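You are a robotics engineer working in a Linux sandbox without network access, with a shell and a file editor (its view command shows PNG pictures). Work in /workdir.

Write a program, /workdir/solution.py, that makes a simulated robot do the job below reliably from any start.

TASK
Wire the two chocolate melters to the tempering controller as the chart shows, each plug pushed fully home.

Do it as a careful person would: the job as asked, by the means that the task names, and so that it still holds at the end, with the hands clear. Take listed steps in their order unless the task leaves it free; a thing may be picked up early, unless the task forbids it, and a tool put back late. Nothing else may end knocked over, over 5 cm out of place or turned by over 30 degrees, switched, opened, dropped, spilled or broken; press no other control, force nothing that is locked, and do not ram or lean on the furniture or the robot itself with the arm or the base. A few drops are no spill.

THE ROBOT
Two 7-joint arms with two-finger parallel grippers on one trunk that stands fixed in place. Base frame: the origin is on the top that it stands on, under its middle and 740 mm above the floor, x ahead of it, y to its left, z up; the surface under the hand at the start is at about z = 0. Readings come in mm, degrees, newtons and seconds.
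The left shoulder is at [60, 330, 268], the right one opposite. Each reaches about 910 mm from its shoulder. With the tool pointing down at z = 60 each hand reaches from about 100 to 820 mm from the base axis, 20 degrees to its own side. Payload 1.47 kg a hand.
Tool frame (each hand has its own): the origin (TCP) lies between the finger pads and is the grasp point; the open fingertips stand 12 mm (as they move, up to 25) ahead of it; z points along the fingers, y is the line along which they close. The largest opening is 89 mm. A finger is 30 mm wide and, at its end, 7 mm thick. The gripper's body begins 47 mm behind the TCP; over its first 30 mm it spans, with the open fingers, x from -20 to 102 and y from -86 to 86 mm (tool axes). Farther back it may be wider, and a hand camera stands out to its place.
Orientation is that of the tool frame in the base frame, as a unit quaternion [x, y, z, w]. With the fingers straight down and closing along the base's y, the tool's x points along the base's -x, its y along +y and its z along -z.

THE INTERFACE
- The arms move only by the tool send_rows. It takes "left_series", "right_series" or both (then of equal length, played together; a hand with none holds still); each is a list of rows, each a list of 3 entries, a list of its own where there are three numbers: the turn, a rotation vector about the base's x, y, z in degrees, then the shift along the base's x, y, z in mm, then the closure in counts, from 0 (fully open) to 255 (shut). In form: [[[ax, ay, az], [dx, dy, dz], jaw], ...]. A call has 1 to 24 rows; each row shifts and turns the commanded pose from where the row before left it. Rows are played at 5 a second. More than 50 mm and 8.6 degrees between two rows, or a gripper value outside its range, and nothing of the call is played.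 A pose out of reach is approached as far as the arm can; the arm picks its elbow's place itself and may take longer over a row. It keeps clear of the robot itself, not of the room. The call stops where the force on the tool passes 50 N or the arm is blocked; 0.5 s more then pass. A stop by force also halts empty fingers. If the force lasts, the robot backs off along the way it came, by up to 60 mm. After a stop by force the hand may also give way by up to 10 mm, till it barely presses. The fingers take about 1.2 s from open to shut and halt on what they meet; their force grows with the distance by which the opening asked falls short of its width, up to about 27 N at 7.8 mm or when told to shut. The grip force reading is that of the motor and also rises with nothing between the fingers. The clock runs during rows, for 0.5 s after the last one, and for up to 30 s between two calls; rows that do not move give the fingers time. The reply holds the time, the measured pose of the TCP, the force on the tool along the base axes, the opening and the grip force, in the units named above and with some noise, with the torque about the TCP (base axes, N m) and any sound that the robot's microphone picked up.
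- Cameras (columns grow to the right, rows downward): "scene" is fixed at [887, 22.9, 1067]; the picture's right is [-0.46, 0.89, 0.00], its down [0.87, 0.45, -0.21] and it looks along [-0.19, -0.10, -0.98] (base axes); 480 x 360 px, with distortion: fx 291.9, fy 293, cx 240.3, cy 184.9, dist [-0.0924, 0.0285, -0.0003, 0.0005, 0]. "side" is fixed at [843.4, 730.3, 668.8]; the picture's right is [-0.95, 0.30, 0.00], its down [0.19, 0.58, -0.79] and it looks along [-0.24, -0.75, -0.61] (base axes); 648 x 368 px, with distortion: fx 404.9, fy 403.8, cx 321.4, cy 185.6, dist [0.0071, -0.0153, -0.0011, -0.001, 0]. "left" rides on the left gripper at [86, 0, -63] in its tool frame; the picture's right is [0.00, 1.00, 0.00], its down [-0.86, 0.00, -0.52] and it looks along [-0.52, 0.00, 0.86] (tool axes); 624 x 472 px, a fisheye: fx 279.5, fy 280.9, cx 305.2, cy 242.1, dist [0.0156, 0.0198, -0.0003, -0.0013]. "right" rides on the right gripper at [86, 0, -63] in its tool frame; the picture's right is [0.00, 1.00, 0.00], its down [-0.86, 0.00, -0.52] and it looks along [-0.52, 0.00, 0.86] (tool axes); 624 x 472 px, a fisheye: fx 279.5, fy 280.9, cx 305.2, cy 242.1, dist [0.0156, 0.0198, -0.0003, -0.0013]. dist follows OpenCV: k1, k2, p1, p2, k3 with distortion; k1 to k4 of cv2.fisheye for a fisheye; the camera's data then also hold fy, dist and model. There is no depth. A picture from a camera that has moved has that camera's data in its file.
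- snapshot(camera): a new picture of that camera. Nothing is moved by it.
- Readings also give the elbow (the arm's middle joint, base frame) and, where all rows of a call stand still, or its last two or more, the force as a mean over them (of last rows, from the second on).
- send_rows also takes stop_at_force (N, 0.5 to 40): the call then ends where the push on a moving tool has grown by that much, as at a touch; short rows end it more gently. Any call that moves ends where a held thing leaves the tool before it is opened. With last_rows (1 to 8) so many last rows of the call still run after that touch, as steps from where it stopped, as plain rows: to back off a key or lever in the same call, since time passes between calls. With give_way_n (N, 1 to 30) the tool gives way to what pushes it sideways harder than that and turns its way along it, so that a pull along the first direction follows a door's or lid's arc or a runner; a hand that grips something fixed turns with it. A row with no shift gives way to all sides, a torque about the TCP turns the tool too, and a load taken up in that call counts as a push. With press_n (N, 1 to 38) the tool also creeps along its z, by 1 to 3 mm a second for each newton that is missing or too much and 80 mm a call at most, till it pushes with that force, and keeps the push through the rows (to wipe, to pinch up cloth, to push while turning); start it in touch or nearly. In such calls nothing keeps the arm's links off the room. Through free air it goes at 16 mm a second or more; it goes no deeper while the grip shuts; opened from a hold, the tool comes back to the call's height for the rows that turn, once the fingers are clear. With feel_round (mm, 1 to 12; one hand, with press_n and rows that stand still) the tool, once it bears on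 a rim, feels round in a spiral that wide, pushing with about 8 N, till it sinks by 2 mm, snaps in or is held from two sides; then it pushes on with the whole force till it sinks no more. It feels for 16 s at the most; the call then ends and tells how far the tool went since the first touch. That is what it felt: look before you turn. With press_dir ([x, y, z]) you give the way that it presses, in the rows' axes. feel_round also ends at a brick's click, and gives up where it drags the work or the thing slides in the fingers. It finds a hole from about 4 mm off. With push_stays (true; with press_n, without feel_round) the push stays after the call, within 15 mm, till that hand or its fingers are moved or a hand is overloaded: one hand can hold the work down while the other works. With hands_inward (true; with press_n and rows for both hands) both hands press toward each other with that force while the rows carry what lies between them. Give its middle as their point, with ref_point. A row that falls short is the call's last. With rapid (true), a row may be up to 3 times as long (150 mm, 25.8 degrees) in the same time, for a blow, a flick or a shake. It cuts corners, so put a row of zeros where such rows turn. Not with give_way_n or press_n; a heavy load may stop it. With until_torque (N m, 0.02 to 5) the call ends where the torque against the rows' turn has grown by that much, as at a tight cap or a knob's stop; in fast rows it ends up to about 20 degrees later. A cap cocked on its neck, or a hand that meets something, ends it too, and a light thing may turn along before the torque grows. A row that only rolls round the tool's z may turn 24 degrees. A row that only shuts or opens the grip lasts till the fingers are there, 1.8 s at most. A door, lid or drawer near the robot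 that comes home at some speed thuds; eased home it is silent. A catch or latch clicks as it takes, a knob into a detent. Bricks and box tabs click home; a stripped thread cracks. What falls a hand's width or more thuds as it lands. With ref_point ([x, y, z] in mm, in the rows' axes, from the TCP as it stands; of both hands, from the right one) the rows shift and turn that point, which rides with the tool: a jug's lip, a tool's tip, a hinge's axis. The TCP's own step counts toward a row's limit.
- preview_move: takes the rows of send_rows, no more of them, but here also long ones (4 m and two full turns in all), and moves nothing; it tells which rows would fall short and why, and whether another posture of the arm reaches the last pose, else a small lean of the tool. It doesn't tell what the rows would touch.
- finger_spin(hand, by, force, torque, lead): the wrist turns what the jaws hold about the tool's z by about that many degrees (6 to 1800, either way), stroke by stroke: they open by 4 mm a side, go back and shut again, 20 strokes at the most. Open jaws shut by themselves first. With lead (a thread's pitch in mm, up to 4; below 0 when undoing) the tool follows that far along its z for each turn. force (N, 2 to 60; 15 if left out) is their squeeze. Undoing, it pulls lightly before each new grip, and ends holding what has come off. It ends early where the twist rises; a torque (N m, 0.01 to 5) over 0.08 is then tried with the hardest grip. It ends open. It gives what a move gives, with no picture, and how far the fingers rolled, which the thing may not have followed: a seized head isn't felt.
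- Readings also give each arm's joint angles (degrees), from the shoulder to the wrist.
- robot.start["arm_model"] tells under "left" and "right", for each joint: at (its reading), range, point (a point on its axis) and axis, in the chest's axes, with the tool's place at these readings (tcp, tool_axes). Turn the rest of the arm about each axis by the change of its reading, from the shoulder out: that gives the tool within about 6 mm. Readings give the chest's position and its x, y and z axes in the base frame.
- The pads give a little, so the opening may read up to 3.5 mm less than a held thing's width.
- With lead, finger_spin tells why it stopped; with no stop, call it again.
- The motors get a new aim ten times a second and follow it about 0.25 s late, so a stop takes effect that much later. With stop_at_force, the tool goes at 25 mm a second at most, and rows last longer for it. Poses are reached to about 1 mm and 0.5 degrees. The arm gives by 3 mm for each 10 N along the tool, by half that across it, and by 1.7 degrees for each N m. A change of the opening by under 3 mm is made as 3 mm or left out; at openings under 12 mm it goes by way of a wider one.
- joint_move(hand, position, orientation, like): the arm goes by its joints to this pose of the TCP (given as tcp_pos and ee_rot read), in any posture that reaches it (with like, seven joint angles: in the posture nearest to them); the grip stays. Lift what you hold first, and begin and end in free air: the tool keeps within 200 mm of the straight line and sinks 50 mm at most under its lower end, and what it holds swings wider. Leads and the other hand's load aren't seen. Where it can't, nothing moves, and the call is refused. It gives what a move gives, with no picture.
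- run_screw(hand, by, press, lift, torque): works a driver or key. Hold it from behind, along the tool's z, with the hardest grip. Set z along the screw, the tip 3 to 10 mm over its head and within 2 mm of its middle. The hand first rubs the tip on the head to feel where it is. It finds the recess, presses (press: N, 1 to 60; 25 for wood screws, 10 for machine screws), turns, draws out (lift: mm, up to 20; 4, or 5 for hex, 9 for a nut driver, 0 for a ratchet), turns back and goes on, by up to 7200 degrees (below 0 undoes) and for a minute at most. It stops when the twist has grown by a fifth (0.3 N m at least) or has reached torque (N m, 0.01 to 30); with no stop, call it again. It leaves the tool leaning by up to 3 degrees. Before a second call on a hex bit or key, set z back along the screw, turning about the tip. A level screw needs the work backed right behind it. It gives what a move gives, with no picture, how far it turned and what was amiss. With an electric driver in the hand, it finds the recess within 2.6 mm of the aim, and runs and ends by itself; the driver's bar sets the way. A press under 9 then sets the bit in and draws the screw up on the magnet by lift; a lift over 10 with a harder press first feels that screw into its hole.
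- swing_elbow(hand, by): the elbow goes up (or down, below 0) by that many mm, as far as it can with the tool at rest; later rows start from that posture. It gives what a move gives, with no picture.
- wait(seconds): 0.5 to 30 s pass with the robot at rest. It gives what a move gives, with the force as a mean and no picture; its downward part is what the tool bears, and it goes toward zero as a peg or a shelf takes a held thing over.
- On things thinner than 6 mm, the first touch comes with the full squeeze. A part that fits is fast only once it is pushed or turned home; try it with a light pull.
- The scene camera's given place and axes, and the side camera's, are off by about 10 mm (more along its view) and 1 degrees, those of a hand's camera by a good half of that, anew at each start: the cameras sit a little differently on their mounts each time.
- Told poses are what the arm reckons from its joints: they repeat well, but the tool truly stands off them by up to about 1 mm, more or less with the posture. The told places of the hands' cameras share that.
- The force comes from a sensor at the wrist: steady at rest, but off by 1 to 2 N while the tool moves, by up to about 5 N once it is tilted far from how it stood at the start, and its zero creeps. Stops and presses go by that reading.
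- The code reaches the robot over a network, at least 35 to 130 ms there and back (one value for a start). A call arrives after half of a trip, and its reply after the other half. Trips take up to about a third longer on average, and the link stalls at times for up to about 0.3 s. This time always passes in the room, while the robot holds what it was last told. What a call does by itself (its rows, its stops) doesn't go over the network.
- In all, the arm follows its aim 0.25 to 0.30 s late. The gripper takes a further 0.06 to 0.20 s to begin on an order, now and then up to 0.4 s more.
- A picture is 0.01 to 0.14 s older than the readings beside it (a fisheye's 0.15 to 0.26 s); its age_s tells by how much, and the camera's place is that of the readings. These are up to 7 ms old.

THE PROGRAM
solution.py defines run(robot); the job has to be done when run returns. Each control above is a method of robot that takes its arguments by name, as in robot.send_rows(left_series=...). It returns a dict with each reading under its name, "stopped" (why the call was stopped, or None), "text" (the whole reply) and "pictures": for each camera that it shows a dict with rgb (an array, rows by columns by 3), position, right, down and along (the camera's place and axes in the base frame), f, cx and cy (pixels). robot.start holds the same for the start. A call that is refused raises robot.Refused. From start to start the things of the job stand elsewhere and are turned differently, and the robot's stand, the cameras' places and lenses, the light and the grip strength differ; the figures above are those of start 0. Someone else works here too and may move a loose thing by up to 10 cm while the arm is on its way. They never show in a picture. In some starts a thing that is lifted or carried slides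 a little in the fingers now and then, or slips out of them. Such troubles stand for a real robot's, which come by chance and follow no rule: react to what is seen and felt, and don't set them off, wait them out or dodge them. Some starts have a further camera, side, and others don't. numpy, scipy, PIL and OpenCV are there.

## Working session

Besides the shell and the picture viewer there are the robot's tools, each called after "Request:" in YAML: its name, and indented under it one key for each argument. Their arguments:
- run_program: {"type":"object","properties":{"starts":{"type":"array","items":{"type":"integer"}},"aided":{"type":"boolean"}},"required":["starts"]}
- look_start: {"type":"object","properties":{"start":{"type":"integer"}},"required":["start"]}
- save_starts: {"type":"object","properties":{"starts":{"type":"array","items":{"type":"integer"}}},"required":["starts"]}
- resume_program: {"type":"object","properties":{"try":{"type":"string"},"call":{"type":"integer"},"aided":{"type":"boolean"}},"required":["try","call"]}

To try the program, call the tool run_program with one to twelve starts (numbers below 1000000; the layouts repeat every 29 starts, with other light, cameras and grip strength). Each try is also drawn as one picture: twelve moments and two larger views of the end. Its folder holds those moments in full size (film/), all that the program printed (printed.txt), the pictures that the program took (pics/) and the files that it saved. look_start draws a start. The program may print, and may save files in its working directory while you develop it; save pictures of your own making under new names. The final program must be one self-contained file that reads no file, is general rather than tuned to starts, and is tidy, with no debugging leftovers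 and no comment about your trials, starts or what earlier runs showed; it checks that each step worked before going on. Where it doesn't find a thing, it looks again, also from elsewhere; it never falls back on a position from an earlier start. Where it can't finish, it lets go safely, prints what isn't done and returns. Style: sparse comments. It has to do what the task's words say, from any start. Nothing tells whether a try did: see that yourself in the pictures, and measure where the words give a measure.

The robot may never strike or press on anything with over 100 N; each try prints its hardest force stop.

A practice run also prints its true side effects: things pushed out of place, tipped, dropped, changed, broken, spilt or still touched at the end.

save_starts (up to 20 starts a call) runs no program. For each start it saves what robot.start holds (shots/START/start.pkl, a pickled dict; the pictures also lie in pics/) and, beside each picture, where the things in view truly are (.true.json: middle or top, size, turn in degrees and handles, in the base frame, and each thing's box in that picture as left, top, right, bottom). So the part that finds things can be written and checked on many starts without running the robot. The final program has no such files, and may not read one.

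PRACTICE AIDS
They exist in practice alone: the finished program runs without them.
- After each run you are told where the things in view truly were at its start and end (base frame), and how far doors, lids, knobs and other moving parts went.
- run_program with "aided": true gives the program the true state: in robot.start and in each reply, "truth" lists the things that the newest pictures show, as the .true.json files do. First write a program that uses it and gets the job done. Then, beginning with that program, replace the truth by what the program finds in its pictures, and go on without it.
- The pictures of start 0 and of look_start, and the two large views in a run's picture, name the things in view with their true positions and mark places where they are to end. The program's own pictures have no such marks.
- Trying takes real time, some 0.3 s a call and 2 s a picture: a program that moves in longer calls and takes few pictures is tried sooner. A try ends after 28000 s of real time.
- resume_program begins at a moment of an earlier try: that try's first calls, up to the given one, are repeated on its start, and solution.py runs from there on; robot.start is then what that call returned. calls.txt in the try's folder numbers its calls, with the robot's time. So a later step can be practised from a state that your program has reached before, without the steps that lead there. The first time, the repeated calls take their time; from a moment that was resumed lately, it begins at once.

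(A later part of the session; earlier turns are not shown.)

```bash
cd /workdir; cat src/see.py
```

```text
# ---------------------------------------------------------------- the chart

def on_chart(along, drop):
    along, drop = np.broadcast_arrays(along, drop)
    lean = np.radians(CHART_LEAN)
    return np.stack([drop * np.sin(lean) - 63, along, 379 - drop * np.cos(lean)], -1)


def socket_colour(socket):
    return BOXES[socket[0]]["colours"][socket[1]]


def find_chart(views, guess=None):
    """Pose of the chart from its row of coloured dots, and how well it fits."""
    def score(poses):
        total = 0
        for socket, along in CHART_DOTS.items():
            line = on_chart(along + np.array([-2, 2, -2, 2, 0, 0]), CHART_DOT_DROP + np.array([-3, -3, 3, 3, 18, 34]))
            beside = on_chart(along + np.array([-13, 13, 0, 0]), CHART_DOT_DROP + np.array([0, 0, -12, -20]))
            for view in views:
                total = total + (view.tint(socket_colour(socket), place(line, poses)).mean(-1)
                                 - view.tint(socket_colour(socket), place(beside, poses)).mean(-1))
        return total / len(CHART_DOTS) / len(views)

    if guess is None:
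        poses = grid(np.arange(110, 380, 8), np.arange(-300, 301, 7), np.arange(-56, 57, 4)).reshape(-1, 3)
        guesses = poses[np.argsort(-score(poses))[:12]]
    else:
        guesses = [guess]
    return max((climb(score, pose, np.array([4, 4, 1.6]), 3) for pose in guesses), key=lambda found: found[1])


def read_chart(view, pose):
    """The pairs of sockets that the chart's lines join, and the strength of the faintest line."""
    def line(a, b):
        share = np.linspace(0, 1, 16)
        depths = np.arange(30, 130, 2.0)[:, None]
        u, w = CHART_DOTS[a], CHART_DOTS[b]
        path = np.hstack([on_chart(u, CHART_DOT_DROP + depths * share), on_chart(w, CHART_DOT_DROP + depths * share),
                          on_chart(u + (w - u) * np.linspace(0, 1, 40), CHART_DOT_DROP + depths)])
        near = [view.tint(socket_colour(a), place(path + [0, dy, dz], pose)) for dy in (-3, 0, 3) for dz in (-3, 0, 3)]
        return np.percentile(np.max(near, 0), 12, axis=1).max()

    wiring, faintest = [], np.inf
    for colour in PLUGS:
        sockets = [socket for socket in CHART_DOTS if socket_colour(socket) == colour]
        melters = [socket for socket in sockets if socket[0] != "controller"]
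        ways = [list(zip(melters, order)) for order in itertools.permutations(sorted(set(sockets) - set(melters)))]
        strengths = [min(line(a, b) for a, b in way) for way in ways]
        wiring += ways[int(np.argmax(strengths))]
        faintest = min(faintest, max(strengths) - min(strengths))
    return wiring, faintest


# ---------------------------------------------------------------- the boxes

def socket_point(name, index):
    return np.array([BOXES[name]["depth"], BOXES[name]["sockets"][index], SOCKET_Z], float)


def box_block(name, pose):
    box = BOXES[name]
    return block(pose, [0, 0, box["height"] / 2], [box["depth"], box["width"], box["height"] / 2])


def face_circle(radius, degrees):
    angles = np.radians(degrees)
    return np.stack([0 * angles, np.cos(angles), np.sin(angles)], -1) * np.asarray(radius)[..., None]


def ring_strength(view, colour, centres):
    """Colour on the upper part of an upright ring, which no plug hides, against the colour round it."""
    on = view.tint(colour, centres[..., None, :] + face_circle(8.5, np.arange(-15, 200, 30)))
    off = view.tint(colour, centres[..., None, :] + face_circle(18.0, np.arange(0, 181, 30)))
    return np.sort(on, -1)[..., :5].mean(-1) - off.mean(-1)


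def find_boxes(views, known=None):
    """Rough poses of the boxes from their rows of coloured rings; those that are not seen are left out."""
    cells = grid(np.arange(380, 720, 2.0), np.arange(-620, 620, 2.0), [SOCKET_Z])[:, :, 0]
    maps = {colour: ndimage.maximum_filter(np.max([ring_strength(view, colour, cells) for view in views], 0), 3)
            for colour in PLUGS}
    maps = {colour: ndimage.uniform_filter(strength, 3) for colour, strength in maps.items()}
    found = {}
    for name, box in BOXES.items():
        best = (RING_SEEN, None)
        for yaw in np.arange(-44, 45, 2.0):
            steps = [np.rint(heading(yaw + 90)[:2] * (u - box["sockets"][0]) / 2).astype(int) for u in box["sockets"]]
            rings = np.array([np.roll(maps[c], -step, (0, 1)) for c, step in zip(box["colours"], steps)])
            score = (rings.mean(0) + rings.min(0)) / 2
            middles = cells[..., :2] - place(socket_point(name, 0), [0, 0, yaw])[:2]
            if known:
                score = score * (np.linalg.norm(middles - known[name][:2], axis=-1) < 140)
            cell = np.unravel_index(score.argmax(), score.shape)
            if score[cell] > best[0]:
                best = score[cell], np.r_[middles[cell], yaw]
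        if best[1] is not None:
            found[name] = best[1]
            for index, colour in enumerate(box["colours"]):
                maps[colour][np.linalg.norm(cells - place(socket_point(name, index), best[1]), axis=-1) < 30] = 0
    if not known and len(found) == 3:
        found = name_melters(views, found)
    return found


def name_melters(views, found):
    """The melter with the darker face is the dark one."""
    def brightness(name):
        spots = place(socket_point(name, 0) + grid([0], [-22, 22, 30], [-15, 0])[0].reshape(-1, 3), found[name])
        view = min(views, key=lambda v: np.linalg.norm(v.pos - spots[0]))
        return np.median(view.colours(spots))

    names = ["dark melter", "white melter"]
    named = {new: np.r_[place(socket_point(old, 0) - socket_point(new, 0), found[old])[:2], found[old][2]]
             for old, new in zip(sorted(names, key=brightness), names)}
    return {**found, **named}


def find_ring(view, colour, centre, yaw, reach):
    """The middle of a socket's ring in the picture, looked for within `reach` of a point; None if not clear."""
    steps = np.arange(-reach, reach + 1, 1.5)
    centres = place(grid([0], steps, steps)[0] + [0, 0, centre[2]], [*centre[:2], yaw])
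    strength = ndimage.uniform_filter(ring_strength(view, colour, centres), 3)
    if strength.max() < RING_SEEN or not view.sees(centre):
        return None
    centre = centres[np.unravel_index(strength.argmax(), strength.shape)]
    angles, radii = np.arange(0, 360, 6), np.arange(5, 21, 0.25)
    for _ in range(3):
        spokes = place(face_circle(radii, angles[:, None]), [0, 0, yaw]) + centre
        rgb = view.colours(spokes)
        inner = np.median(rgb[:30, (radii > 7) & (radii < 10)].reshape(-1, 3), 0)
        outer = np.median(rgb[:, (radii > 16) & (radii < 19)].reshape(-1, 3), 0)
        share = (rgb - outer) @ (inner - outer) / (np.sum((inner - outer) ** 2) + 1)
        edge = []
        for angle, s in zip(angles, share):
            hits = np.nonzero((s[10:-11] >= 0.5) & (s[11:-10] < 0.5))[0] + 10
            if len(hits) and abs(s[hits[0] - 10] - 1) < 0.35 and abs(s[hits[0] + 10]) < 0.3:
                i = hits[0]
                edge.append(face_circle(radii[i] + 0.25 * (s[i] - 0.5) / (s[i] - s[i + 1]), angle)[1:])
        if len(edge) < 22:
            return None
        fit = least_squares(lambda x: np.r_[np.linalg.norm(edge - x[:2], axis=1) - x[2], x[2] - RING_RADIUS],
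                            [0, 0, RING_RADIUS], loss="cauchy", f_scale=0.4)
        centre = centre + place([0, *fit.x[:2]], [0, 0, yaw])
    good = abs(fit.x[2] - RING_RADIUS) < 1.3 and np.median(np.abs(fit.fun)) < 0.6
    return view.project(centre) if good else None


def sight_rings(views, poses, reach):
    sightings = []
    for view, (name, pose) in itertools.product(views, poses.items()):
        for index, colour in enumerate(BOXES[name]["colours"]):
            centre = place(socket_point(name, index), pose)
            sight = view.pos - centre
            if np.linalg.norm(sight) < 430 and sight @ heading(pose[2]) > 0.25 * np.linalg.norm(sight):
                pixel = find_ring(view, colour, centre, pose[2], reach)
                if pixel is not None:
                    sightings.append((view, name, index, pixel))
    return sightings


def adjust(sightings, poses, cameras=()):
    """Fit the boxes' poses to the sightings of their rings, and the mounts of `cameras` (lists of views) too."""
    start = np.r_[np.ravel(list(poses.values())), np.zeros(6 * len(cameras))]
    slack = np.r_[np.tile([40, 40, 8], len(poses)), np.tile([20, 20, 20, 2, 2, 2], len(cameras))]

    def unpack(x):
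        mounts = x[3 * len(poses):].reshape(-1, 6)
        for views, mount in zip(cameras, mounts):
            for view in views:
                view.set_mount(mount)
        return dict(zip(poses, x[:3 * len(poses)].reshape(-1, 3))), mounts

    def errors(x):
        now = unpack(x)[0]
        return np.concatenate([view.project(place(socket_point(name, index), now[name])) - pixel
                               for view, name, index, pixel in sightings] + [(x - start) / slack])

    fit = least_squares(errors, least_squares(errors, start, loss="soft_l1").x, loss="cauchy", f_scale=1.0)
    return *unpack(fit.x), np.linalg.norm(fit.fun[:2 * len(sightings)].reshape(-1, 2), axis=1)


# ---------------------------------------------------------------- the leads

@dataclass(eq=False)
class Plug:
    """`pose` is that of the body's front, with x running back toward the cord."""
    colour: str
    pose: np.ndarray
    height: float
    quality: float = 1.0

    def at(self, back):
        return place(np.multiply.outer(back, [1.0, 0, 0]) + self.height * UP, self.pose)

    def distance(self, points):
        """From the plug's axis, seen from above."""
        x, y, _ = np.moveaxis(place(points - self.at(0), [0, 0, -self.pose[2]]), -1, 0)
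        return np.hypot(x - np.clip(x, 0, TAIL - 8), y)


def fit_plug(view, colour, pose, height, step, rounds):
    """Fit the outline of a level plug to the picture."""
    r = PLUGS[colour]["radius"]
    sight = place(view.pos - [*pose[:2], height], [0, 0, -pose[2]])
    toward = sight * [0, 1, 1] / np.linalg.norm(sight[1:])
    across, back = np.cross([1, 0, 0], toward), np.array([1.0, 0, 0])
    band = max(1.2, 1.3 * np.linalg.norm(sight) / view.pic["f"])
    flanks = [(s * back + side * r * across, side * across) for s in (5, 9, 13, 17, 21, 24) for side in (-1, 1)]
    front = [(r * (np.sign(sight[0]) * np.cos(a) * toward + np.sin(a) * across), -back) for a in np.linspace(-1, 1, 7)]
    edge, outward = np.moveaxis(np.array(flanks + front), 1, 0)
    inside = np.vstack([edge - band * outward, np.outer([12, 20, 31, 35, 39, 43], back)]) + height * UP
    outside = np.vstack([edge + band * outward, np.outer([-5, -7, -9, -11, -13, -15], back) + front[3][0]])

    def score(poses):
        return (view.tint(colour, place(inside, poses)).mean(-1)
                - view.tint(colour, place(outside + height * UP, poses)).mean(-1))

    return climb(score, pose, np.array([step, step, 2.5 * step]), rounds)


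def refit_plug(view, colour, pose):
    """The plug that lies on the table near a guess; its quality is low for a mere tangle of cords."""
    r = PLUGS[colour]["radius"]
    pose, contrast = fit_plug(view, colour, pose, r, 1.4, 4)
    plug = Plug(colour, np.r_[pose[:2], wrap(pose[2])], r)
    body = view.tint(colour, place(grid(np.arange(3, BODY - 2), np.linspace(-0.6, 0.6, 5) * r, [r]), pose))
    plug.quality = contrast / max(0.25, np.percentile(body, 90)) * (body > 0.55 * np.percentile(body, 90)).mean()
    return plug


def find_plugs(view, colour, blocks, centre, reach):
    """Plugs that lie on the table within `reach` of a point, clear of the blocks."""
    r, steps = PLUGS[colour]["radius"], np.arange(-reach, reach, 1.0)
    cells = grid(centre[0] + steps, centre[1] + steps, [r])[:, :, 0]
    top = view.tint(colour, cells) * view.sees(cells) * (cells[..., 0] > 330)
    solid = top > np.maximum(0.5 * ndimage.maximum_filter(top, 15), 0.16)
    thickness = ndimage.distance_transform_edt(ndimage.binary_closing(solid, np.ones((3, 3))))
    thickness = ndimage.gaussian_filter(thickness, 1.0)
    thick = thickness > 0.6 * r
    cells, thickness = cells[thick], thickness[thick] * ~view.hidden(cells[thick], blocks)
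    plugs = []
    while thickness.any():
        middle = cells[thickness.argmax()]
        thickness[np.linalg.norm(cells - middle, axis=-1) < 11] = 0
        guesses = [np.r_[(middle - heading(yaw) * 14)[:2], yaw] for yaw in range(-180, 180, 24)]
        pose = max((fit_plug(view, colour, guess, r, 2.4, 1) for guess in guesses), key=lambda fit: fit[1])[0]
        plug = refit_plug(view, colour, pose)
        if plug.quality > PLUG_SEEN and view.sees(plug.at(np.array([-8, TAIL + 8]))).all():
            plugs.append(plug)
            thickness[plug.distance(cells) < r + 1] = 0
    return distinct(plugs)


def distinct(plugs, merit=lambda plug: plug.quality):
    kept = []
    for plug in sorted(plugs, key=merit, reverse=True):
        if all(other.distance(plug.at(BODY / 2)) > 7 for other in kept):
            kept.append(plug)
    return kept


def trace_cord(view, plug, length):
    """Beam search along a cord from its plug. Yields the length so far, and the cost and path of each try."""
    ends = view.onto_level(plug.at(np.array([TAIL - 6, TAIL])), CORD_Z)
    paths, yaws = ends[None, 1:], np.arctan2(*(ends[1] - ends[0])[1::-1])[None]
    costs, bends = np.zeros(1), np.zeros(1)
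    turns = np.radians([-30, -20, -12, -6, 0, 6, 12, 20, 30])
    for done in range(6, length, 6):
        old, bend = np.repeat(np.arange(len(costs)), len(turns)), np.tile(turns, len(costs))
        yaws = yaws[old] + bend
        step = 6 * np.c_[np.cos(yaws), np.sin(yaws), 0 * yaws]
        points = paths[old, -1] + step
        colour = (view.tint(plug.colour, points) + view.tint(plug.colour, points - step / 2)) / 2
        miss = np.where(view.sees(points), np.clip(1 - colour / 0.33, 0, 1) ** 2, 0.5)
        costs = costs[old] + miss + 2.0 * bend ** 2 + 1.0 * (bend - bends[old]) ** 2
        order = np.argsort(costs)
        keys = np.rint(np.c_[points[:, :2] / 1.5, yaws / 0.15])[order] @ [1e7, 1e3, 1]
        keep = order[np.sort(np.unique(keys, return_index=True)[1])[:500]]
        paths = np.concatenate([paths[old[keep]], points[keep, None]], 1)
        yaws, bends, costs = yaws[keep], bend[keep], costs[keep]
        yield done, costs, paths


def link_costs(view, plug, others):
    """How poorly the picture shows a cord of the right length from a plug to each of the others."""
    tails = [view.onto_level(other.at(np.array([TAIL + 6, TAIL])), CORD_Z) for other in others]
    best = np.full(len(others), NO_LINK)
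    for done, costs, paths in trace_cord(view, plug, int(CORD_LENGTH) + 60):
        for k, tail in enumerate(tails):
            astray = (np.linalg.norm(paths[:, -2:] - tail, axis=-1) ** 2).mean(1) / 25
            best[k] = min(best[k], (costs + astray).min() + ((done - CORD_LENGTH) / 22) ** 2)
    return best


def coloured(views, points):
    """Which points hold a piece of a lead: every view that sees them shows one colour there."""
    seen = np.array([view.sees_past_fingers(points) for view in views])
    return np.any([np.all(~seen | [view.sample(view.wide_maps[colour], points) > 0.24 for view in views], 0)
                   for colour in PLUGS], 0) & seen.any(0)


def shows_plug(views, plug):
    """Whether most views show a plug's colour all along the rear of its body."""
    points = plug.at(np.arange(16, BODY + 3, 2.0))
    votes = [np.median(view.tint(plug.colour, points)) > 0.22 for view in views if view.sees_past_fingers(points).all()]
    return 2 * sum(votes) >= len(votes)
```

```bash
cd /workdir; cat src/motion.py src/scene.py
```

```text
# ---------------------------------------------------------------- moving the arms

class Trouble(Exception):
    """A step did not work out."""


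class Room:
    """What the arms keep clear of. Wide blocks stand in for the chart and the boxes until they are found."""

    def __init__(self):
        self.pole = block([0, 0, 0], [0, 0, 600], [45, 45, 600])
        self.chart = [block([250, 0, 0], [0, 0, 190], [85, 380, 190]), block([75, 0, 0], [0, 0, 190], [90, 160, 190])]
        self.boxes = [block([470, 0, 0], [0, 0, 65], [130, 480, 65])]
        self.middle = 0.0

    def set_chart(self, pose, doubt):
        self.chart = [block(pose, [-12, 0, 238], np.array([6, 210, 151]) + doubt, -CHART_LEAN)]

    def set_boxes(self, poses):
        self.boxes = [box_block(name, pose) for name, pose in poses.items()]
        self.middle = poses["controller"][1]

    def gap(self, balls, radii):
        """Least distance from the chart, the camera's pole and the wall on the right."""
        wall = balls[..., 1] - self.middle + WALL_DISTANCE
        return (np.minimum(block_gaps(balls, self.chart + [self.pole]), wall) - radii).min(-1)

    def box_gap(self, balls, radii):
        return (block_gaps(balls, self.boxes) - radii).min(-1)

    def hand_gap(self, poses):
        """Least distance of a hand from the boxes, and of its body from the table's leads, along a path."""
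        points = np.array([p + HAND_POINTS @ R.T for p, R in along_path(poses)])
        return min(block_gaps(points, self.boxes).min(), 4 * (points[:, HAND_POINTS[:, 2] < -45, 2].min() - 25))


class Link:
    """Calls the robot, and keeps its last readings and whether a plug was heard to snap in."""

    def __init__(self, robot):
        self.robot, self.state, self.snapped = robot, robot.start, False

    def call(self, name, **arguments):
        try:
            self.state = getattr(self.robot, name)(**arguments)
        except self.robot.Refused as refusal:
            raise Trouble("%s was refused: %s" % (name, refusal))
        self.snapped |= any(line.startswith("heard") and "snap" in line for line in self.state["text"].splitlines())
        debug_call(self, name, arguments)  #DBG
        return self.state["stopped"]


class Hand:
    def __init__(self, link, room, side):
        self.link, self.room, self.side = link, room, side
        self.arm = Arm(link.robot.start, side)
        self.outward = -self.arm.inward
        self.mount = np.zeros(6)
        self.jaw = 0
        self.other = None

    pos = property(lambda self: np.array(self.link.state[self.side + "_tcp_pos"]))
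    rot = property(lambda self: Rotation.from_quat(self.link.state[self.side + "_ee_rot"]).as_matrix())
    q = property(lambda self: np.radians(self.link.state[self.side + "_joint angles"]))
    force = property(lambda self: np.array(self.link.state[self.side + "_wrist_force"]))
    width = property(lambda self: self.link.state[self.side + "_width"])

    def rows(self, rows, **options):
        rows = [[np.degrees(vec).tolist(), np.asarray(shift, float).tolist(), self.jaw] for vec, shift in rows]
        return self.link.call("send_rows", **{self.side + "_series": rows}, **options)

    def rest(self, count=2, **options):
        return self.rows([(np.zeros(3), np.zeros(3))] * count, **options)

    def shift(self, vec):
        return self.rows([(np.zeros(3), vec)] + [(np.zeros(3), np.zeros(3))] * 2)

    def set_opening(self, width):
        jaw = 255 if width == 0 else int(np.clip(155 + (35 - width) * 2.85, 0, 255))
        if jaw != self.jaw:
            self.jaw = jaw
            self.rest(1)

    def go(self, p, R=None, mm=40.0, **options):
        """A straight move; tells why it was stopped, if it was."""
        p0, R0 = self.pos, self.rot
        R = R0 if R is None else R
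        n = len(pose_steps(p0, R0, p, R, mm))
        for first in range(0, n, 24):
            stopped = self.rows([(turn_between(R0, R) / n, (p - p0) / n)] * min(24, n - first), **options)
            if stopped:
                return stopped
        return None

    def move(self, p, R=None, **options):
        """A straight move that has to get there."""
        stopped = self.go(p, R, **options)
        if not stopped and np.linalg.norm(self.pos - p) > 3:
            stopped = self.rest() or self.go(p, R, **options)
        if stopped or np.linalg.norm(self.pos - p) > 4:
            raise Trouble("the %s hand did not get to %s: %s" % (self.side, np.round(p), stopped or "out of reach"))

    def room_gap(self, Q):
        """Least distance of the arm from the things of the room, for each posture; the hand may be at a box."""
        balls, radii, n = self.arm.balls(Q), self.arm.radii, len(LINK_BALLS)
        return np.minimum(self.room.gap(balls, radii), self.room.box_gap(balls[:, :n], radii[:n]))

    def arm_gaps(self, Q, others):
        """Least distance between this arm in each posture and the other one in each of its."""
        mine, theirs = self.arm.balls(Q)[:, UPPER_ARM:], self.other.arm.balls(others)[:, UPPER_ARM:]
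        radii = self.arm.radii[UPPER_ARM:]
        d = cdist(mine.reshape(-1, 3), theirs.reshape(-1, 3)).reshape(len(Q), len(radii), len(others), -1)
        return (d - radii[:, None, None] - radii).min((1, 3))

    def gap(self, Q):
        return np.minimum(self.room_gap(Q), self.arm_gaps(Q, self.other.q[None])[:, 0])

    def free_gap(self, Q):
        """Least distance from anything, the table and the leads on it included."""
        balls, radii = self.arm.balls(Q), self.arm.radii
        return np.minimum.reduce([self.room.gap(balls, radii), self.room.box_gap(balls, radii),
                                  (balls[..., 2] - radii).min(1) - 35, self.arm_gaps(Q, self.other.q[None])[:, 0]])

    def follow(self, Q, poses, gap):
        """The postures that get through the poses by rows: as they begin and end, and their least gap."""
        end, least = Q, np.full(len(Q), np.inf)
        for p, R in along_path(poses):
            if len(Q):
                end, there = self.arm.solve(end, p, R)
                least = np.minimum(least, gap(end))
                keep = there & (least > LEAST_GAP)
                Q, end, least = Q[keep], end[keep], least[keep]
        return Q, end, least

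    def way_margin(self, way):
        """Worst lack of room along joint moves; more room is wanted the farther from their ends."""
        Q = np.vstack([np.linspace(a, b, 2 + int(np.abs(b - a).max() / 0.06)) for a, b in zip(way, way[1:])])
        gaps = self.free_gap(Q)
        run = np.r_[0, np.cumsum(np.abs(np.diff(Q[:, :6], axis=0)).max(1))]
        wanted = np.minimum(np.minimum(gaps[0] + 30 * run, gaps[-1] + 30 * (run[-1] - run)), 45)
        return (45 * (gaps - wanted) / np.maximum(wanted, 10)).min()

    def find_way(self, goal):
        start, rng = self.q, np.random.default_rng(0)
        way = [start, goal]
        best = self.way_margin(way)
        for attempt in range(600):
            if best > -5 - attempt / 40:
                break
            spread = (0.15 + attempt / 800) * np.array([1, 0.6, 1, 0.6, 0.6, 0.6, 0.3])
            if attempt % 3 == 2 and len(way) > 2:
                vias = way[1:-1] + rng.normal(0, 0.3, (len(way) - 2, 7)) * spread
            else:
                shares = rng.random((1, 1)) if attempt % 3 else np.array([[0.1], [0.9]])
                vias = start + (goal - start) * shares + rng.normal(0, 1, (len(shares), 7)) * spread
            trial = [start, *np.clip(vias, self.arm.low, self.arm.high), goal]
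            margin = self.way_margin(trial)
            if margin > best:
                best, way = margin, trial
        debug("   way", self.side, len(way), attempt, round(best), np.degrees(goal).round())  #DBG
        return way if best > -22 else None

    def travel(self, goals):
        """Joint moves to the first of the postures with a free way, short enough to stay on that way."""
        way = next(filter(None, map(self.find_way, goals[:3])), None)
        if way is None:
            raise Trouble("no free way for the %s arm" % self.side)
        for a, b in zip(way, way[1:]):
            for q in np.linspace(a, b, 2 + int(np.abs(b - a).max() / 0.9))[1:]:
                p, R = self.arm.pose(q)
                stopped = self.link.call("joint_move", hand=self.side, position=p.tolist(), like=np.degrees(q).tolist(),
                                         orientation=Rotation.from_matrix(R).as_quat().tolist())
                if stopped:
                    raise Trouble("the %s arm was stopped: %s" % (self.side, stopped))

    def merit(self, Q, gaps):
        """Room counts up to a point; beyond it, a short way and joints off their limits."""
        limit = np.minimum(Q - self.arm.low, self.arm.high - Q).min(1)
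        return np.minimum(gaps, 45) - 3 * np.abs(Q - self.q)[:, :6].max(1) - 60 * np.maximum(0.25 - limit, 0)

    def reach(self, p, R):
        """Travel to a pose in free air, or to one a little higher or farther out if that has more room."""
        for least, offset in itertools.product((25, LEAST_GAP), ([0, 0, 0], [0, 0, 40], [-20, 60, 40], [-40, 120, 70])):
            Q = self.arm.postures(np.add(p, np.multiply(offset, [1, self.outward, 1])), R, self.q)
            gaps = self.free_gap(Q) if len(Q) else np.zeros(0)
            if (gaps > least).any():
                Q, gaps = Q[gaps > least], gaps[gaps > least]
                return self.travel(Q[np.argsort(-self.merit(Q, gaps))])
        raise Trouble("the %s arm has no room at %s" % (self.side, np.round(p)))

    def look(self):
        self.link.call("wait", seconds=0.5)
        return View(self.link.robot.snapshot(camera=self.side)["pictures"][self.side], self.mount)
# ---------------------------------------------------------------- what is where

class Scene:
    """Looks with the hands' cameras and keeps track of the boxes and the plugs."""

    def __init__(self, hands, room):
        self.hands, self.room = hands, room
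        self.boxes, self.views = {}, []
        self.leads = []     # pairs of sockets to be joined
        self.plugs = {}     # for each empty socket the loose plug that belongs in it
        self.entered = set()    # sockets with a plug in them
        self.home = set()   # those of them where it is known to be fully home

    def look_from(self, hand, p, R):
        try:
            hand.reach(p, R)
        except Trouble as trouble:
            debug("  no look:", trouble)  #DBG
            return []
        return [hand.look()]

    def park(self, hand):
        hand.reach([540, self.room.middle + hand.outward * 430, 330], tool_down(0))

    def seat(self, socket, out=0.0):
        """A plug in a socket, or `out` in front of it."""
        pose = self.boxes[socket[0]]
        front = place(socket_point(*socket) + [out, 0, 0], pose)
        return Plug(socket_colour(socket), np.r_[front[:2], pose[2]], SOCKET_Z)

    def blocks(self):
        return self.room.boxes + [block(self.seat(socket).pose, [22, 0, SOCKET_Z], [24, 7, 7]) for socket in self.entered]

    def chart_views(self):
        for x, y, z, yaw, lean in ((440, 260, 375, 25, 35), (480, 170, 400, 10, 30), (460, 340, 350, 40, 40)):
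            for hand in self.hands:
                for view in self.look_from(hand, [x, hand.outward * y, z], tool_down(hand.outward * yaw, lean)):
                    yield hand, view

    def table_views(self):
        """Rounds of pictures of the boxes' faces and of the table in front of them."""
        face = self.boxes["controller"][0] + BOXES["controller"]["depth"] if self.boxes else 510
        left, right = self.hands
        for x, z, lean, spots in ((125, 255, -4, ((left, 240), (right, -240))),
                                  (130, 220, -18, ((right, -400), (left, 70))),
                                  (130, 220, -18, ((left, 400), (right, -70))),
                                  (110, 190, 5, ((right, -180), (left, 180)))):
            yield [(hand, view) for hand, y in spots
                   for view in self.look_from(hand, [min(face + x, 660), self.room.middle + y, z], tool_down(0, lean))]

    def get_bearings(self):
        """Find the chart and the boxes, calibrate the cameras on the sockets, and read the wiring."""
        more_charts, charts, fits = self.chart_views(), [], []
        for hand, view in more_charts:
            charts.append((hand, view))
            fits.append(find_chart([view]))
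            if len(fits) >= 2 and max(fit[1] for fit in fits) > CHART_SEEN:
                break
        else:
            raise Trouble("the chart was not found")
        chart = max(fits, key=lambda fit: fit[1])[0]
        self.room.set_chart(chart, 6)

        shots = []
        for more in self.table_views():
            shots += more
            boxes = find_boxes([view for _, view in shots]) if shots else {}
            if len(boxes) == len(BOXES):
                break
        else:
            raise Trouble("the melters and the controller were not all found")
        self.boxes = boxes
        self.room.set_boxes(boxes)
        self.calibrate(shots)

        for hand, view in charts:
            view.set_mount(hand.mount)
        chart = find_chart([view for _, view in charts], chart)[0]
        self.room.set_chart(chart, 0)
        for _, view in itertools.chain(charts, more_charts):
            self.leads, clearness = read_chart(view, find_chart([view], chart)[0])
            if clearness > LINE_SEEN:
                debug("chart", chart, self.leads, clearness)  #DBG
                return
        self.leads = []
        raise Trouble("the chart could not be read")

    def calibrate(self, shots):
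        face = self.boxes["controller"][0] + BOXES["controller"]["depth"]
        for hand in self.hands:
            self.park(hand.other)
            for x, y, z, yaw, lean in ((130, 130, 230, 0, 0), (90, 210, 150, 45, 0), (90, 80, 150, -45, 0), (70, 130, 110, 0, 15)):
                p = [face + x, self.room.middle + hand.outward * y, z]
                shots += [(hand, view) for view in self.look_from(hand, p, tool_down(hand.outward * yaw, lean))]
        cameras = [[view for owner, view in shots if owner is hand] for hand in self.hands]
        for reach in (20, 6):
            sightings = sight_rings([view for _, view in shots], self.boxes, reach)
            self.boxes, mounts, errors = adjust(sightings, self.boxes, cameras)
        debug("calibrated", len(errors), np.median(errors), mounts, self.boxes)  #DBG
        if np.count_nonzero(errors < 2) < 16:
            raise Trouble("the sockets were not seen well enough")
        for hand, mount in zip(self.hands, mounts):
            hand.mount = mount
        self.room.set_boxes(self.boxes)

    def survey(self):
        """Look at the table afresh, and from elsewhere while something is missing or in doubt."""
        self.views, found = [], {colour: [] for colour in PLUGS}
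        for hand in self.hands:
            hand.set_opening(89)
        for shots in self.table_views():
            views = [view for _, view in shots]
            self.views += views
            if not views:
                continue
            sure = self.locate_boxes()
            self.entered = {socket for socket in self.entered if shows_plug(self.views, self.seat(socket))}
            self.home &= self.entered
            plugs = {}
            for colour in PLUGS:
                if any(socket_colour(socket) == colour for socket in self.empty_sockets()):
                    for view in views:
                        found[colour] += [(plug, np.linalg.norm(plug.at(0) - view.pos))
                                          for plug in find_plugs(view, colour, self.blocks(), view.pos, 380)]
                    ranges = dict(found[colour])
                    choice, margin = self.sort_plugs(colour, distinct(ranges, lambda p: p.quality - ranges[p] / 600))
                    plugs.update(choice)
                    sure &= margin > 2 and all(choice.values())
            if sure:
                break
        if not self.views:
            raise Trouble("the table could not be looked at")
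        self.plugs = plugs
        debug_survey(self)  #DBG

    def locate_boxes(self):
        def sight(poses):
            sightings = sight_rings(self.views, poses, 12)
            return sightings, [name for name in BOXES if len({s[2] for s in sightings if s[1] == name}) < 2]

        poses = self.boxes
        sightings, lost = sight(poses)
        if lost:
            poses = {**poses, **{name: pose for name, pose in find_boxes(self.views, poses).items() if name in lost}}
            sightings, lost = sight(poses)
        fitted = adjust(sightings, poses)[0] if sightings else {}
        for name, pose in fitted.items():
            points = [socket_point(name, index) for index in (0, -1)]
            if name not in lost and np.abs(place(points, pose) - place(points, self.boxes[name])).max() > 2:
                debug("  box moved", name, self.boxes[name], pose)  #DBG
                self.boxes[name] = pose
        self.room.set_boxes(self.boxes)
        return not any(socket[0] in lost for socket in self.empty_sockets())

    def empty_sockets(self):
        return [socket for lead in self.leads for socket in lead if socket not in self.entered]

    def sort_plugs(self, colour, found):
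        """Which plug goes to which socket, so that each lead joins a pair; and by how much that pairing wins."""
        sockets = [socket for socket in self.empty_sockets() if socket_colour(socket) == colour]
        leads = [lead for lead in self.leads if set(lead) & set(sockets)]
        seated = {socket: self.seat(socket) for lead in leads for socket in lead if socket in self.entered}
        found = found[:len(sockets) + 2]
        ends = found + list(seated.values())
        links = np.zeros((len(ends), len(ends)))
        if len(leads) > 1 or len(found) != len(sockets):
            for i, end in enumerate(ends):
                near = sorted(self.views, key=lambda view: np.linalg.norm(view.pos - end.at(100)))[:3]
                links[i] = np.min([link_costs(view, end, ends) for view in near], 0)
        links = np.minimum(links, links.T)

        def cost(plugs, lead):
            a, b = (plugs[socket] for socket in lead)
            total = links[ends.index(a), ends.index(b)] if a and b else NO_LINK / 2
            before = [self.plugs[socket] for socket in lead if self.plugs.get(socket)]
            if a and b and not self.plugs:
                total += min(abs(wrap(a.pose[2] - b.pose[2])) / 10, 2)
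                total += min(abs((a.at(0) - b.at(0)) @ heading(a.pose[2])) / 15, 2)
            for socket in lead:
                plug = plugs[socket]
                if plug and socket in sockets:
                    total += (np.linalg.norm(plug.at(0) - self.seat(socket).at(0)) / 300) ** 2
                    total += 20 * max(0.55 - plug.quality, 0)
                    total += min([np.linalg.norm(plug.at(0) - old.at(0)) / 30 for old in before] + [3])
            return total

        pairings = {}
        for choice in itertools.permutations(found + [None] * min(len(sockets), 2 + len(sockets) - len(found)), len(sockets)):
            plugs = {**seated, **dict(zip(sockets, choice))}
            key = frozenset(frozenset(plugs[socket] for socket in lead) for lead in leads)
            total = sum(cost(plugs, lead) for lead in leads)
            if total < pairings.get(key, (np.inf,))[0]:
                pairings[key] = total, dict(zip(sockets, choice))
        ranked = sorted(pairings.values(), key=lambda entry: entry[0]) + [(np.inf, None)]
        debug("  sorted", colour, len(found), "of", len(sockets), np.array([r[0] for r in ranked[:3]]), [int(100 * p.quality) for p in found])  #DBG
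        return ranked[0][1], ranked[1][0] - ranked[0][0]

    def look_again(self, hand, plug):
        """The plug as the hand above it sees it now."""
        view = hand.look()
        self.views.append(view)
        seen = refit_plug(view, plug.colour, fit_plug(view, plug.colour, plug.pose, plug.height, 2.4, 1)[0])
        debug_hover(self, plug, seen)  #DBG
        if seen.quality < PLUG_SEEN or np.linalg.norm(seen.at(BODY / 2) - plug.at(BODY / 2)) > 10:
            raise Trouble("the %s plug is not where it was" % plug.colour)
        return seen
```

```bash
cd /workdir; cat src/job.py
```

```text
# ---------------------------------------------------------------- planning

@dataclass
class Grip:
    """How a hand takes a plug: how far behind its front, with what lean, how far turned off its axis,
    and how far it then rolls about that axis toward its own shoulder."""
    hand: Hand
    back: float = 23.0
    lean: float = 3.0
    skew: float = 0.0
    roll: float = 0.0

    def pose(self, plug):
        lean = np.radians(self.lean)
        tips = plug.height - PLUGS[plug.colour]["radius"] + 1.3
        z = tips + FINGER_REACH * np.cos(lean) + FINGER_HALF_WIDTH * abs(np.sin(lean))
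        return np.r_[plug.at(self.back)[:2], z], tool_down(plug.pose[2] + self.skew, self.lean)

    def above(self, plug):
        p, R = self.pose(plug)
        return p - 80 * R[:, 2] + (PLUGS[plug.colour]["radius"] - plug.height) * UP, R

    def rolled(self, plug, rise=0.0):
        p, R = self.pose(plug)
        spin = turn(-heading(plug.pose[2]) * np.radians(self.roll) * self.hand.outward)
        return plug.at(0) + spin @ (p - plug.at(0)) + rise * UP, spin @ R

    def opening(self, plug):
        skew = np.radians(self.skew)
        return 13 + 2 * PLUGS[plug.colour]["radius"] / abs(np.cos(skew)) + 2 * FINGER_HALF_WIDTH * abs(np.tan(skew))

    def way_down(self, plug):
        p, R = self.above(plug)
        entry = [(p + 80 * UP, R)] if self.hand.room.hand_gap([(p, R)]) < 40 or plug.height > 20 else []
        return entry + [(p, R), self.pose(plug)]

    def laying(self, spot):
        """The pose that lays the gripped plug down, with the hand upright again."""
        p, R = Grip(self.hand, self.back, skew=180 * round(self.skew / 180)).pose(spot)
        return p + 22 * abs(np.sin(np.radians(self.lean - 3))) * UP, R

    def clutter(self, views, plug):
        """How much of other cords and plugs lies where the fingers would go."""
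        p, half = self.pose(plug)[0], self.opening(plug) / 2 + 8
        zone = grid(np.arange(-16, 17, 2), np.arange(-half, half + 1, 2), [CORD_Z, 16, 30]).reshape(-1, 3)
        zone = place(zone, [*p[:2], plug.pose[2] + self.skew])
        return np.count_nonzero(coloured(views, zone[plug.distance(zone) > PLUGS[plug.colour]["radius"] + 3.5]))


@dataclass
class Plan:
    """A grip, the postures to start it from (best first), and a spot if the plug is only to be laid elsewhere."""
    grip: Grip
    postures: np.ndarray
    gap: float
    spot: Plug = None


class Planner:
    """Finds grips and postures for bringing a plug into one socket."""

    def __init__(self, scene, socket):
        self.scene, self.socket, self.room = scene, socket, scene.room
        self.holds = {hand: self.find_holds(hand) for hand in scene.hands}
        grips = [(2 * (back - 23) + abs(lean - 3) + roll / 2, Grip(hand, back, lean, 0, roll)) for hand, back, lean, roll
                 in itertools.product(scene.hands, (23, 29), (3, 10, -8), (0, 18, 30))]
        self.grips = sorted((entry for entry in grips if self.can_insert(entry[1])), key=lambda entry: entry[0])

    def find_holds(self, hand):
        """Postures in which shut fingers press on the box behind the socket: above it, on it, their gap and cost."""
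        name, index = self.socket
        box, pose, found = BOXES[name], self.scene.boxes[name], [(np.zeros((0, 7)),) * 2 + (np.zeros(0),) * 2]
        for offset, roll, facing in itertools.product((0, -35, 35, -70, 70), (0, 15, 30, 45), (1, -1)):
            along = box["sockets"][index] + offset
            R = tool_down(pose[2] + 90 - 90 * facing, 0, -facing * hand.outward * roll)
            p = place([-box["rim"], along, box["height"]], pose) - FINGER_REACH * R[:, 2]
            if abs(along) < box["width"] - 25:
                postures = hand.arm.postures(p + 60 * UP, R, hand.q)
                above, down, gaps = hand.follow(postures, [(p + 60 * UP, R), (p, R)], hand.room_gap)
                found.append((above, down, gaps, np.full(len(gaps), abs(offset) / 10 + roll / 20)))
        return [np.concatenate(part) for part in zip(*found)]

    def hold_gaps(self, hand, Q):
        """The room that each hold of the other hand has, for each posture of this one."""
        above, down, gaps, _ = self.holds[hand.other]
        return np.minimum(np.minimum(hand.arm_gaps(Q, above), hand.arm_gaps(Q, down)), gaps)

    def way_in(self, grip):
        """Over the other leads, down in front of the socket, and home."""
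        pin = PLUGS[socket_colour(self.socket)]["pin"]
        return [grip.rolled(self.scene.seat(self.socket, out), rise) for out, rise in ((pin + 30, 45), (pin + 9, 0), (0, 0))]

    def can_insert(self, grip):
        way = self.way_in(grip)
        if not len(self.holds[grip.hand.other][0]) or self.room.hand_gap(way) < 2:
            return False
        _, end, gaps = grip.hand.follow(grip.hand.arm.postures(*way[1], grip.hand.q), way[1:], grip.hand.room_gap)
        return len(end) and self.hold_gaps(grip.hand, end).max() > LEAST_GAP

    def insertion(self, plug, clutter=None):
        """The best way to bring the plug straight into the socket; the plain grip wins if it has room."""
        best = (-np.inf, None)
        for cost, grip in self.grips:
            if best[0] > 80 - cost:
                break
            hand, path, way_in = grip.hand, grip.way_down(plug), self.way_in(grip)
            if plug.height < 20:
                path += [grip.above(plug), way_in[0]]
            if (not hand.arm.may_reach(*path[0]) or self.room.hand_gap(path) < (2 if plug.height > 20 else 5)
                    or clutter is not None and grip.clutter(self.scene.views, plug) > clutter):
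                continue
            Q, end, gaps = hand.follow(hand.arm.postures(*path[0], hand.q), path + way_in[1:], hand.room_gap)
            if len(Q):
                gaps = np.minimum(gaps, self.hold_gaps(hand, end).max(1))
                merits = hand.merit(Q, gaps) + hand.merit(end, gaps) - cost
                order = [k for k in np.argsort(-merits) if gaps[k] > LEAST_GAP]
                if order and merits[order[0]] > best[0]:
                    best = merits[order[0]], Plan(grip, Q[order], gaps[order[0]])
        return best[1]

    def spots(self):
        """Places on the table to lay the plug, the clearest and nearest to the socket first."""
        seat = self.scene.seat(self.socket)
        offsets = grid(np.arange(50, 190, 20), np.arange(-240, 241, 24), [0, -35, 35, -70, 70, 180]).reshape(-1, 3)
        poses = np.c_[place(offsets, seat.pose)[:, :2], seat.pose[2] + offsets[:, 2]]
        zone = place(grid(np.arange(-14, 56, 3), np.arange(-27, 28, 3), [CORD_Z]).reshape(-1, 3), poses)
        costs = (coloured(self.scene.views, zone).sum(1) / 3 + np.hypot(offsets[:, 0] - 70, offsets[:, 1]) / 100
                 + np.abs(offsets[:, 2]) / 50)
        clear = block_gaps(zone, self.room.boxes).min(1) > 25
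        for other in set(next(lead for lead in self.scene.leads if self.socket in lead)) & self.scene.entered:
            tails = place([TAIL, 0, 0], poses)
            clear &= np.linalg.norm(tails - self.scene.seat(other).at(TAIL), axis=1) < 0.75 * CORD_LENGTH
        return [Plug(seat.colour, poses[k], PLUGS[seat.colour]["radius"]) for k in np.argsort(costs) if clear[k]]

    def shift(self, plug, least, clutter=None):
        """A way to lay an awkward plug where it can be taken for the socket."""
        spots, usable = self.spots()[:150], {}
        ways = itertools.product((3, -8, 18, -18, -30, -45), (0, -20, 20, -40, 40), (0, 180), (14, 26, 4))
        for lean, skew, flip, back in sorted(ways, key=lambda w: abs(w[0]) + abs(w[1]) + w[2] / 4 + abs(w[3] - 14)):
            for hand in sorted(self.scene.hands, key=lambda hand: -hand.outward * plug.pose[1]):
                grip = Grip(hand, back, lean, skew + flip)
                path = grip.way_down(plug) + [grip.above(plug)]
                if (not hand.arm.may_reach(*path[0]) or self.room.hand_gap(path) < 5
                        or clutter is not None and grip.clutter(self.scene.views, plug) > clutter):
                    continue
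                Q, _, gaps = hand.follow(hand.arm.postures(*path[0], hand.q), path, hand.room_gap)
                Q = Q[gaps > least]
                for spot in spots if len(Q) else []:
                    p, R = grip.laying(spot)
                    way = [path[-1], (p + 70 * UP, R), (p, R)]
                    if usable.get(spot, True) and hand.arm.may_reach(*way[1]) and self.room.hand_gap(way) > 10:
                        starts, _, gaps = hand.follow(Q, path + way[1:], hand.room_gap)
                        if (gaps > least).any():
                            if spot not in usable:
                                onward = self.insertion(spot)
                                usable[spot] = bool(onward and onward.gap > least + 3)
                            if usable[spot]:
                                return Plan(grip, starts[np.argsort(-hand.merit(starts, gaps))], gaps.max(), spot)
        return None

    def plan(self, plug, clutter=None):
        direct = self.insertion(plug, clutter)
        if plug.height > 20 or direct and direct.gap > GOOD_GAP:
            return direct
        return self.shift(plug, GOOD_GAP, clutter) or direct or self.shift(plug, LEAST_GAP, clutter)


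# ---------------------------------------------------------------- the job

class Job:
    def __init__(self, robot):
        self.link, self.room = Link(robot), Room()
        self.hands = left, right = [Hand(self.link, self.room, side) for side in ("left", "right")]
        left.other, right.other = right, left
        self.scene = Scene(self.hands, self.room)
        self.tries = collections.Counter()

    def run(self):
        for hand in self.hands:
            hand.go(np.r_[hand.pos[:2] + [40, 0], 470])
        self.scene.get_bearings()
        for _ in range(40):
            self.scene.survey()
            socket = self.next_socket()
            if socket is None:
                return
            self.tries[socket] += 1
            debug("==", socket, self.link.state["time_s"])  #DBG
            try:
                self.connect(socket)
            except Trouble as trouble:
                print("%s, socket %d: %s" % (socket[0], socket[1] + 1, trouble))
                self.let_go()

    def next_socket(self):
        """Finish a lead that is begun; else take the one whose loop will lie on the fewest loose plugs."""
        scene = self.scene

        def covers(lead):
            a, b = (scene.seat(socket).at(TAIL)[:2] for socket in lead)
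            out, radius = heading(scene.boxes["controller"][2])[:2], np.linalg.norm(b - a) / 2
            angles = np.linspace(0, np.pi, 30)[:, None]
            bow = (a + b) / 2 + (a - b) / 2 * np.cos(angles) + out * radius * np.sin(angles)
            loop = np.vstack([np.linspace(end, end + out * (CORD_LENGTH - np.pi * radius) / 2, 8) for end in (a, b)]
                             + [bow + out * (CORD_LENGTH - np.pi * radius) / 2])
            others = [plug.at(20)[:2] for socket, plug in scene.plugs.items() if plug and socket not in lead]
            return np.maximum(1 - cdist(others, loop).min(1) / 50, 0).sum() if others else 0

        def rank(entry):
            socket, other = entry
            mate = scene.plugs.get(other)
            span = np.linalg.norm(scene.seat(socket).at(0) - mate.at(0)) if mate else 0
            return (self.tries[socket] // 3, socket not in scene.entered, other not in scene.entered,
                    round(covers(sorted(entry)), 3), socket[0] == other[0], -span)

        wanted = [(socket, other) for lead in scene.leads for socket, other in (lead, lead[::-1])
                  if socket not in scene.home and self.tries[socket] < 9
                  and (socket in scene.entered or scene.plugs.get(socket))]
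        return min(wanted, key=rank)[0] if wanted else None

    def connect(self, socket):
        scene, planner = self.scene, Planner(self.scene, socket)
        plug = scene.seat(socket, 6) if socket in scene.entered else scene.plugs[socket]
        plan = planner.plan(plug)
        for attempt in range(3):
            if plan is None:
                raise Trouble("the %s plug cannot be reached" % plug.colour)
            debug("  grip", plan.grip.hand.side, plan.grip.back, plan.grip.lean, plan.grip.skew, plug.pose, plan.spot and plan.spot.pose)  #DBG
            self.hover(plan, plug, socket)
            if socket in scene.entered:
                break
            plug = scene.look_again(plan.grip.hand, plug)
            debug("  clutter", plan.grip.clutter(scene.views, plug))  #DBG
            if plan.grip.clutter(scene.views, plug) <= 4 or attempt == 2:
                break
            clearer = planner.plan(plug, 4)
            if clearer is None:
                break
            plan = clearer
            self.rise(plan.grip.hand)
            self.rise(plan.grip.hand.other)
        self.take(plan.grip, plug)
        if plan.spot:
            self.lay_down(plan.grip, plan.spot)
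            return
        try:
            self.insert(plan.grip, planner)
        except Trouble:
            self.rise(plan.grip.hand.other)
            self.give_back(plan.grip, plug, socket)
            raise

    def hover(self, plan, plug, socket):
        hand = plan.grip.hand
        self.scene.park(hand.other)
        hand.set_opening(plan.grip.opening(plug))
        hand.travel(plan.postures)
        hand.move(*plan.grip.above(plug))

    def take(self, grip, plug):
        hand, (p, R) = grip.hand, grip.pose(plug)
        hand.move(p - 32 * R[:, 2], R, mm=25)
        stopped = hand.go(p, R, mm=5, stop_at_force=6)
        if stopped and hand.pos[2] > p[2] + 3.5:
            raise Trouble("the fingers met something over the plug")
        if stopped:
            hand.shift(0.7 * UP)
        hand.set_opening(0)
        hand.rest()
        if not self.holds_plug(hand, plug.colour):
            raise Trouble("the fingers closed to %.1f mm, not on the plug alone" % hand.width)
        if plug.height < 20:
            hand.move(*grip.above(plug), mm=10, stop_at_force=8)

    def holds_plug(self, hand, colour):
        return -3.5 < hand.width - 2 * PLUGS[colour]["radius"] < 1.5

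    def lay_down(self, grip, spot):
        hand, (p, R) = grip.hand, grip.laying(spot)
        hand.move(p + 70 * UP, R, mm=10, stop_at_force=8)
        hand.go(p + 1.5 * UP, R, mm=5, stop_at_force=4)
        hand.set_opening(30)
        self.rise(hand)

    def give_back(self, grip, plug, socket):
        """After a failed try, lay the plug on the table again unless it is in the socket or lost."""
        hand = grip.hand
        if socket not in self.scene.entered and self.holds_plug(hand, plug.colour):
            hand.go(hand.pos + 20 * heading(self.scene.seat(socket).pose[2]), mm=5, stop_at_force=15)
            hand.go(np.r_[hand.pos[:2], grip.above(plug)[0][2]], mm=10, stop_at_force=8)
            self.lay_down(grip, plug)

    def insert(self, grip, planner):
        hand, socket = grip.hand, planner.socket
        seat = self.scene.seat(socket)
        over, ready, home = planner.way_in(grip)
        if socket not in self.scene.entered:
            hand.move(*over, mm=10, stop_at_force=8)
            hand.move(*ready, mm=10, stop_at_force=6)
        self.hold_box(hand.other, planner)
        self.link.snapped = False
        if socket not in self.scene.entered:
            self.find_hole(hand, seat, ready, home[0])
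            self.scene.entered.add(socket)
        self.push_home(hand, heading(seat.pose[2]), home[0])
        self.scene.home.add(socket)
        hand.set_opening(30)
        hand.go(hand.pos + 8 * heading(seat.pose[2]) + 45 * UP, mm=15)
        self.rise(hand.other)
        self.rise(hand)

    def hold_box(self, hand, planner):
        above, _, _, costs = planner.holds[hand]
        gaps = planner.hold_gaps(hand.other, hand.other.q[None])[0]
        if gaps.max() < LEAST_GAP:
            raise Trouble("there is no room to hold the box")
        merits = np.where(gaps >= LEAST_GAP, hand.merit(above, gaps) - costs, -np.inf)
        debug("  hold", gaps[merits.argmax()].round(), gaps.max().round(), costs[merits.argmax()])  #DBG
        hand.set_opening(0)
        hand.travel(above[np.argsort(-merits)[:np.isfinite(merits).sum()]])
        top = hand.pos - 60 * UP
        hand.move(top + 8 * UP, mm=20)
        hand.rest()
        if not hand.go(top - 8 * UP, mm=1.2, stop_at_force=4):
            raise Trouble("the box is not under the holding hand")
        hand.rest(8, press_n=25, press_dir=[0, 0, -1], push_stays=True)

    def find_hole(self, hand, seat, ready, home):
        """Bring the pin into the socket's hole, feeling round for it where it meets the face."""
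        out, pin = heading(seat.pose[2]), PLUGS[seat.colour]["pin"]
        side = np.cross(UP, out)
        for offset in (0 * UP, 5 * UP, -5 * UP, 5 * side, -5 * side):
            hand.go(ready[0] + offset, ready[1], mm=5)
            hand.rest()
            if not self.holds_plug(hand, seat.colour):
                raise Trouble("the plug slipped out of the fingers")
            hand.go(home + offset - 3 * out, ready[1], mm=3, stop_at_force=3)
            touch = (hand.pos - home) @ out
            debug("  touch", touch, pin)  #DBG
            if self.link.snapped or touch < pin - 4:
                return
            hand.rest(3, press_n=6, press_dir=(-out).tolist(), feel_round=7)
            left = (hand.pos - home) @ out
            debug("  felt", left, place(hand.pos - home, [0, 0, -seat.pose[2]]))  #DBG
            if self.link.snapped or left < min(touch - 2.5, pin):
                return
            hand.go(hand.pos + 10 * out, mm=5)
        raise Trouble("the socket's hole was not found")

    def push_home(self, hand, out, home):
        """Push straight in, step by step and giving way to side forces, until the plug snaps home."""
        hand.rest()
        push = hand.force @ out
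        for _ in range(30):
            if self.link.snapped or push > 44 or (hand.pos - home) @ out < -9:
                break
            across = hand.force - push * out
            hand.shift(-1.2 * out + np.clip(0.08 * across, -1, 1) - 0.3 * UP * (push > 3))
            push = hand.force @ out
        debug("  pushed", self.link.snapped, push, (hand.pos - home) @ out, hand.force)  #DBG
        hand.shift(0.11 * max(push, 0) * out)
        if not self.link.snapped and not self.withstands_pull(hand, out):
            raise Trouble("the plug did not go home")

    def withstands_pull(self, hand, out):
        before = hand.pos
        hand.rest(4, press_n=3, press_dir=out.tolist())
        return (hand.pos - before) @ out < 3

    def rise(self, hand):
        if hand.pos[2] < 185 or hand.force[2] > 10:
            hand.go(np.r_[hand.pos[:2], max(hand.pos[2] + 50, 190 if self.room.hand_gap([(hand.pos, hand.rot)]) < 60 else 120)], mm=20)

    def let_go(self):
        for hand in self.hands:
            if hand.jaw == 255 and hand.width > 8 and self.room.hand_gap([(hand.pos, hand.rot), (hand.pos * [1, 1, 0] + 36 * UP, hand.rot)]) > 2:
                hand.go(hand.pos * [1, 1, 0] + 36 * UP, mm=5, stop_at_force=5)
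            if hand.jaw == 255 and hand.width > 2 or hand.pos[2] < 100:
                hand.set_opening(max(30, hand.width + 10))
            self.rise(hand)


def run(robot):
    job = Job(robot)
    debug_start(job)  #DBG
    try:
        job.run()
    except Trouble as trouble:
        print("Stopped:", trouble)
        job.let_go()
    undone = [socket for lead in job.scene.leads for socket in lead if socket not in job.scene.home]
    if not job.scene.leads:
        print("Not done: nothing is wired.")
    for name, index in undone:
        print("Not done: no plug is home in socket %d of the %s." % (index + 1, name))
    debug_end(job)  #DBG
```

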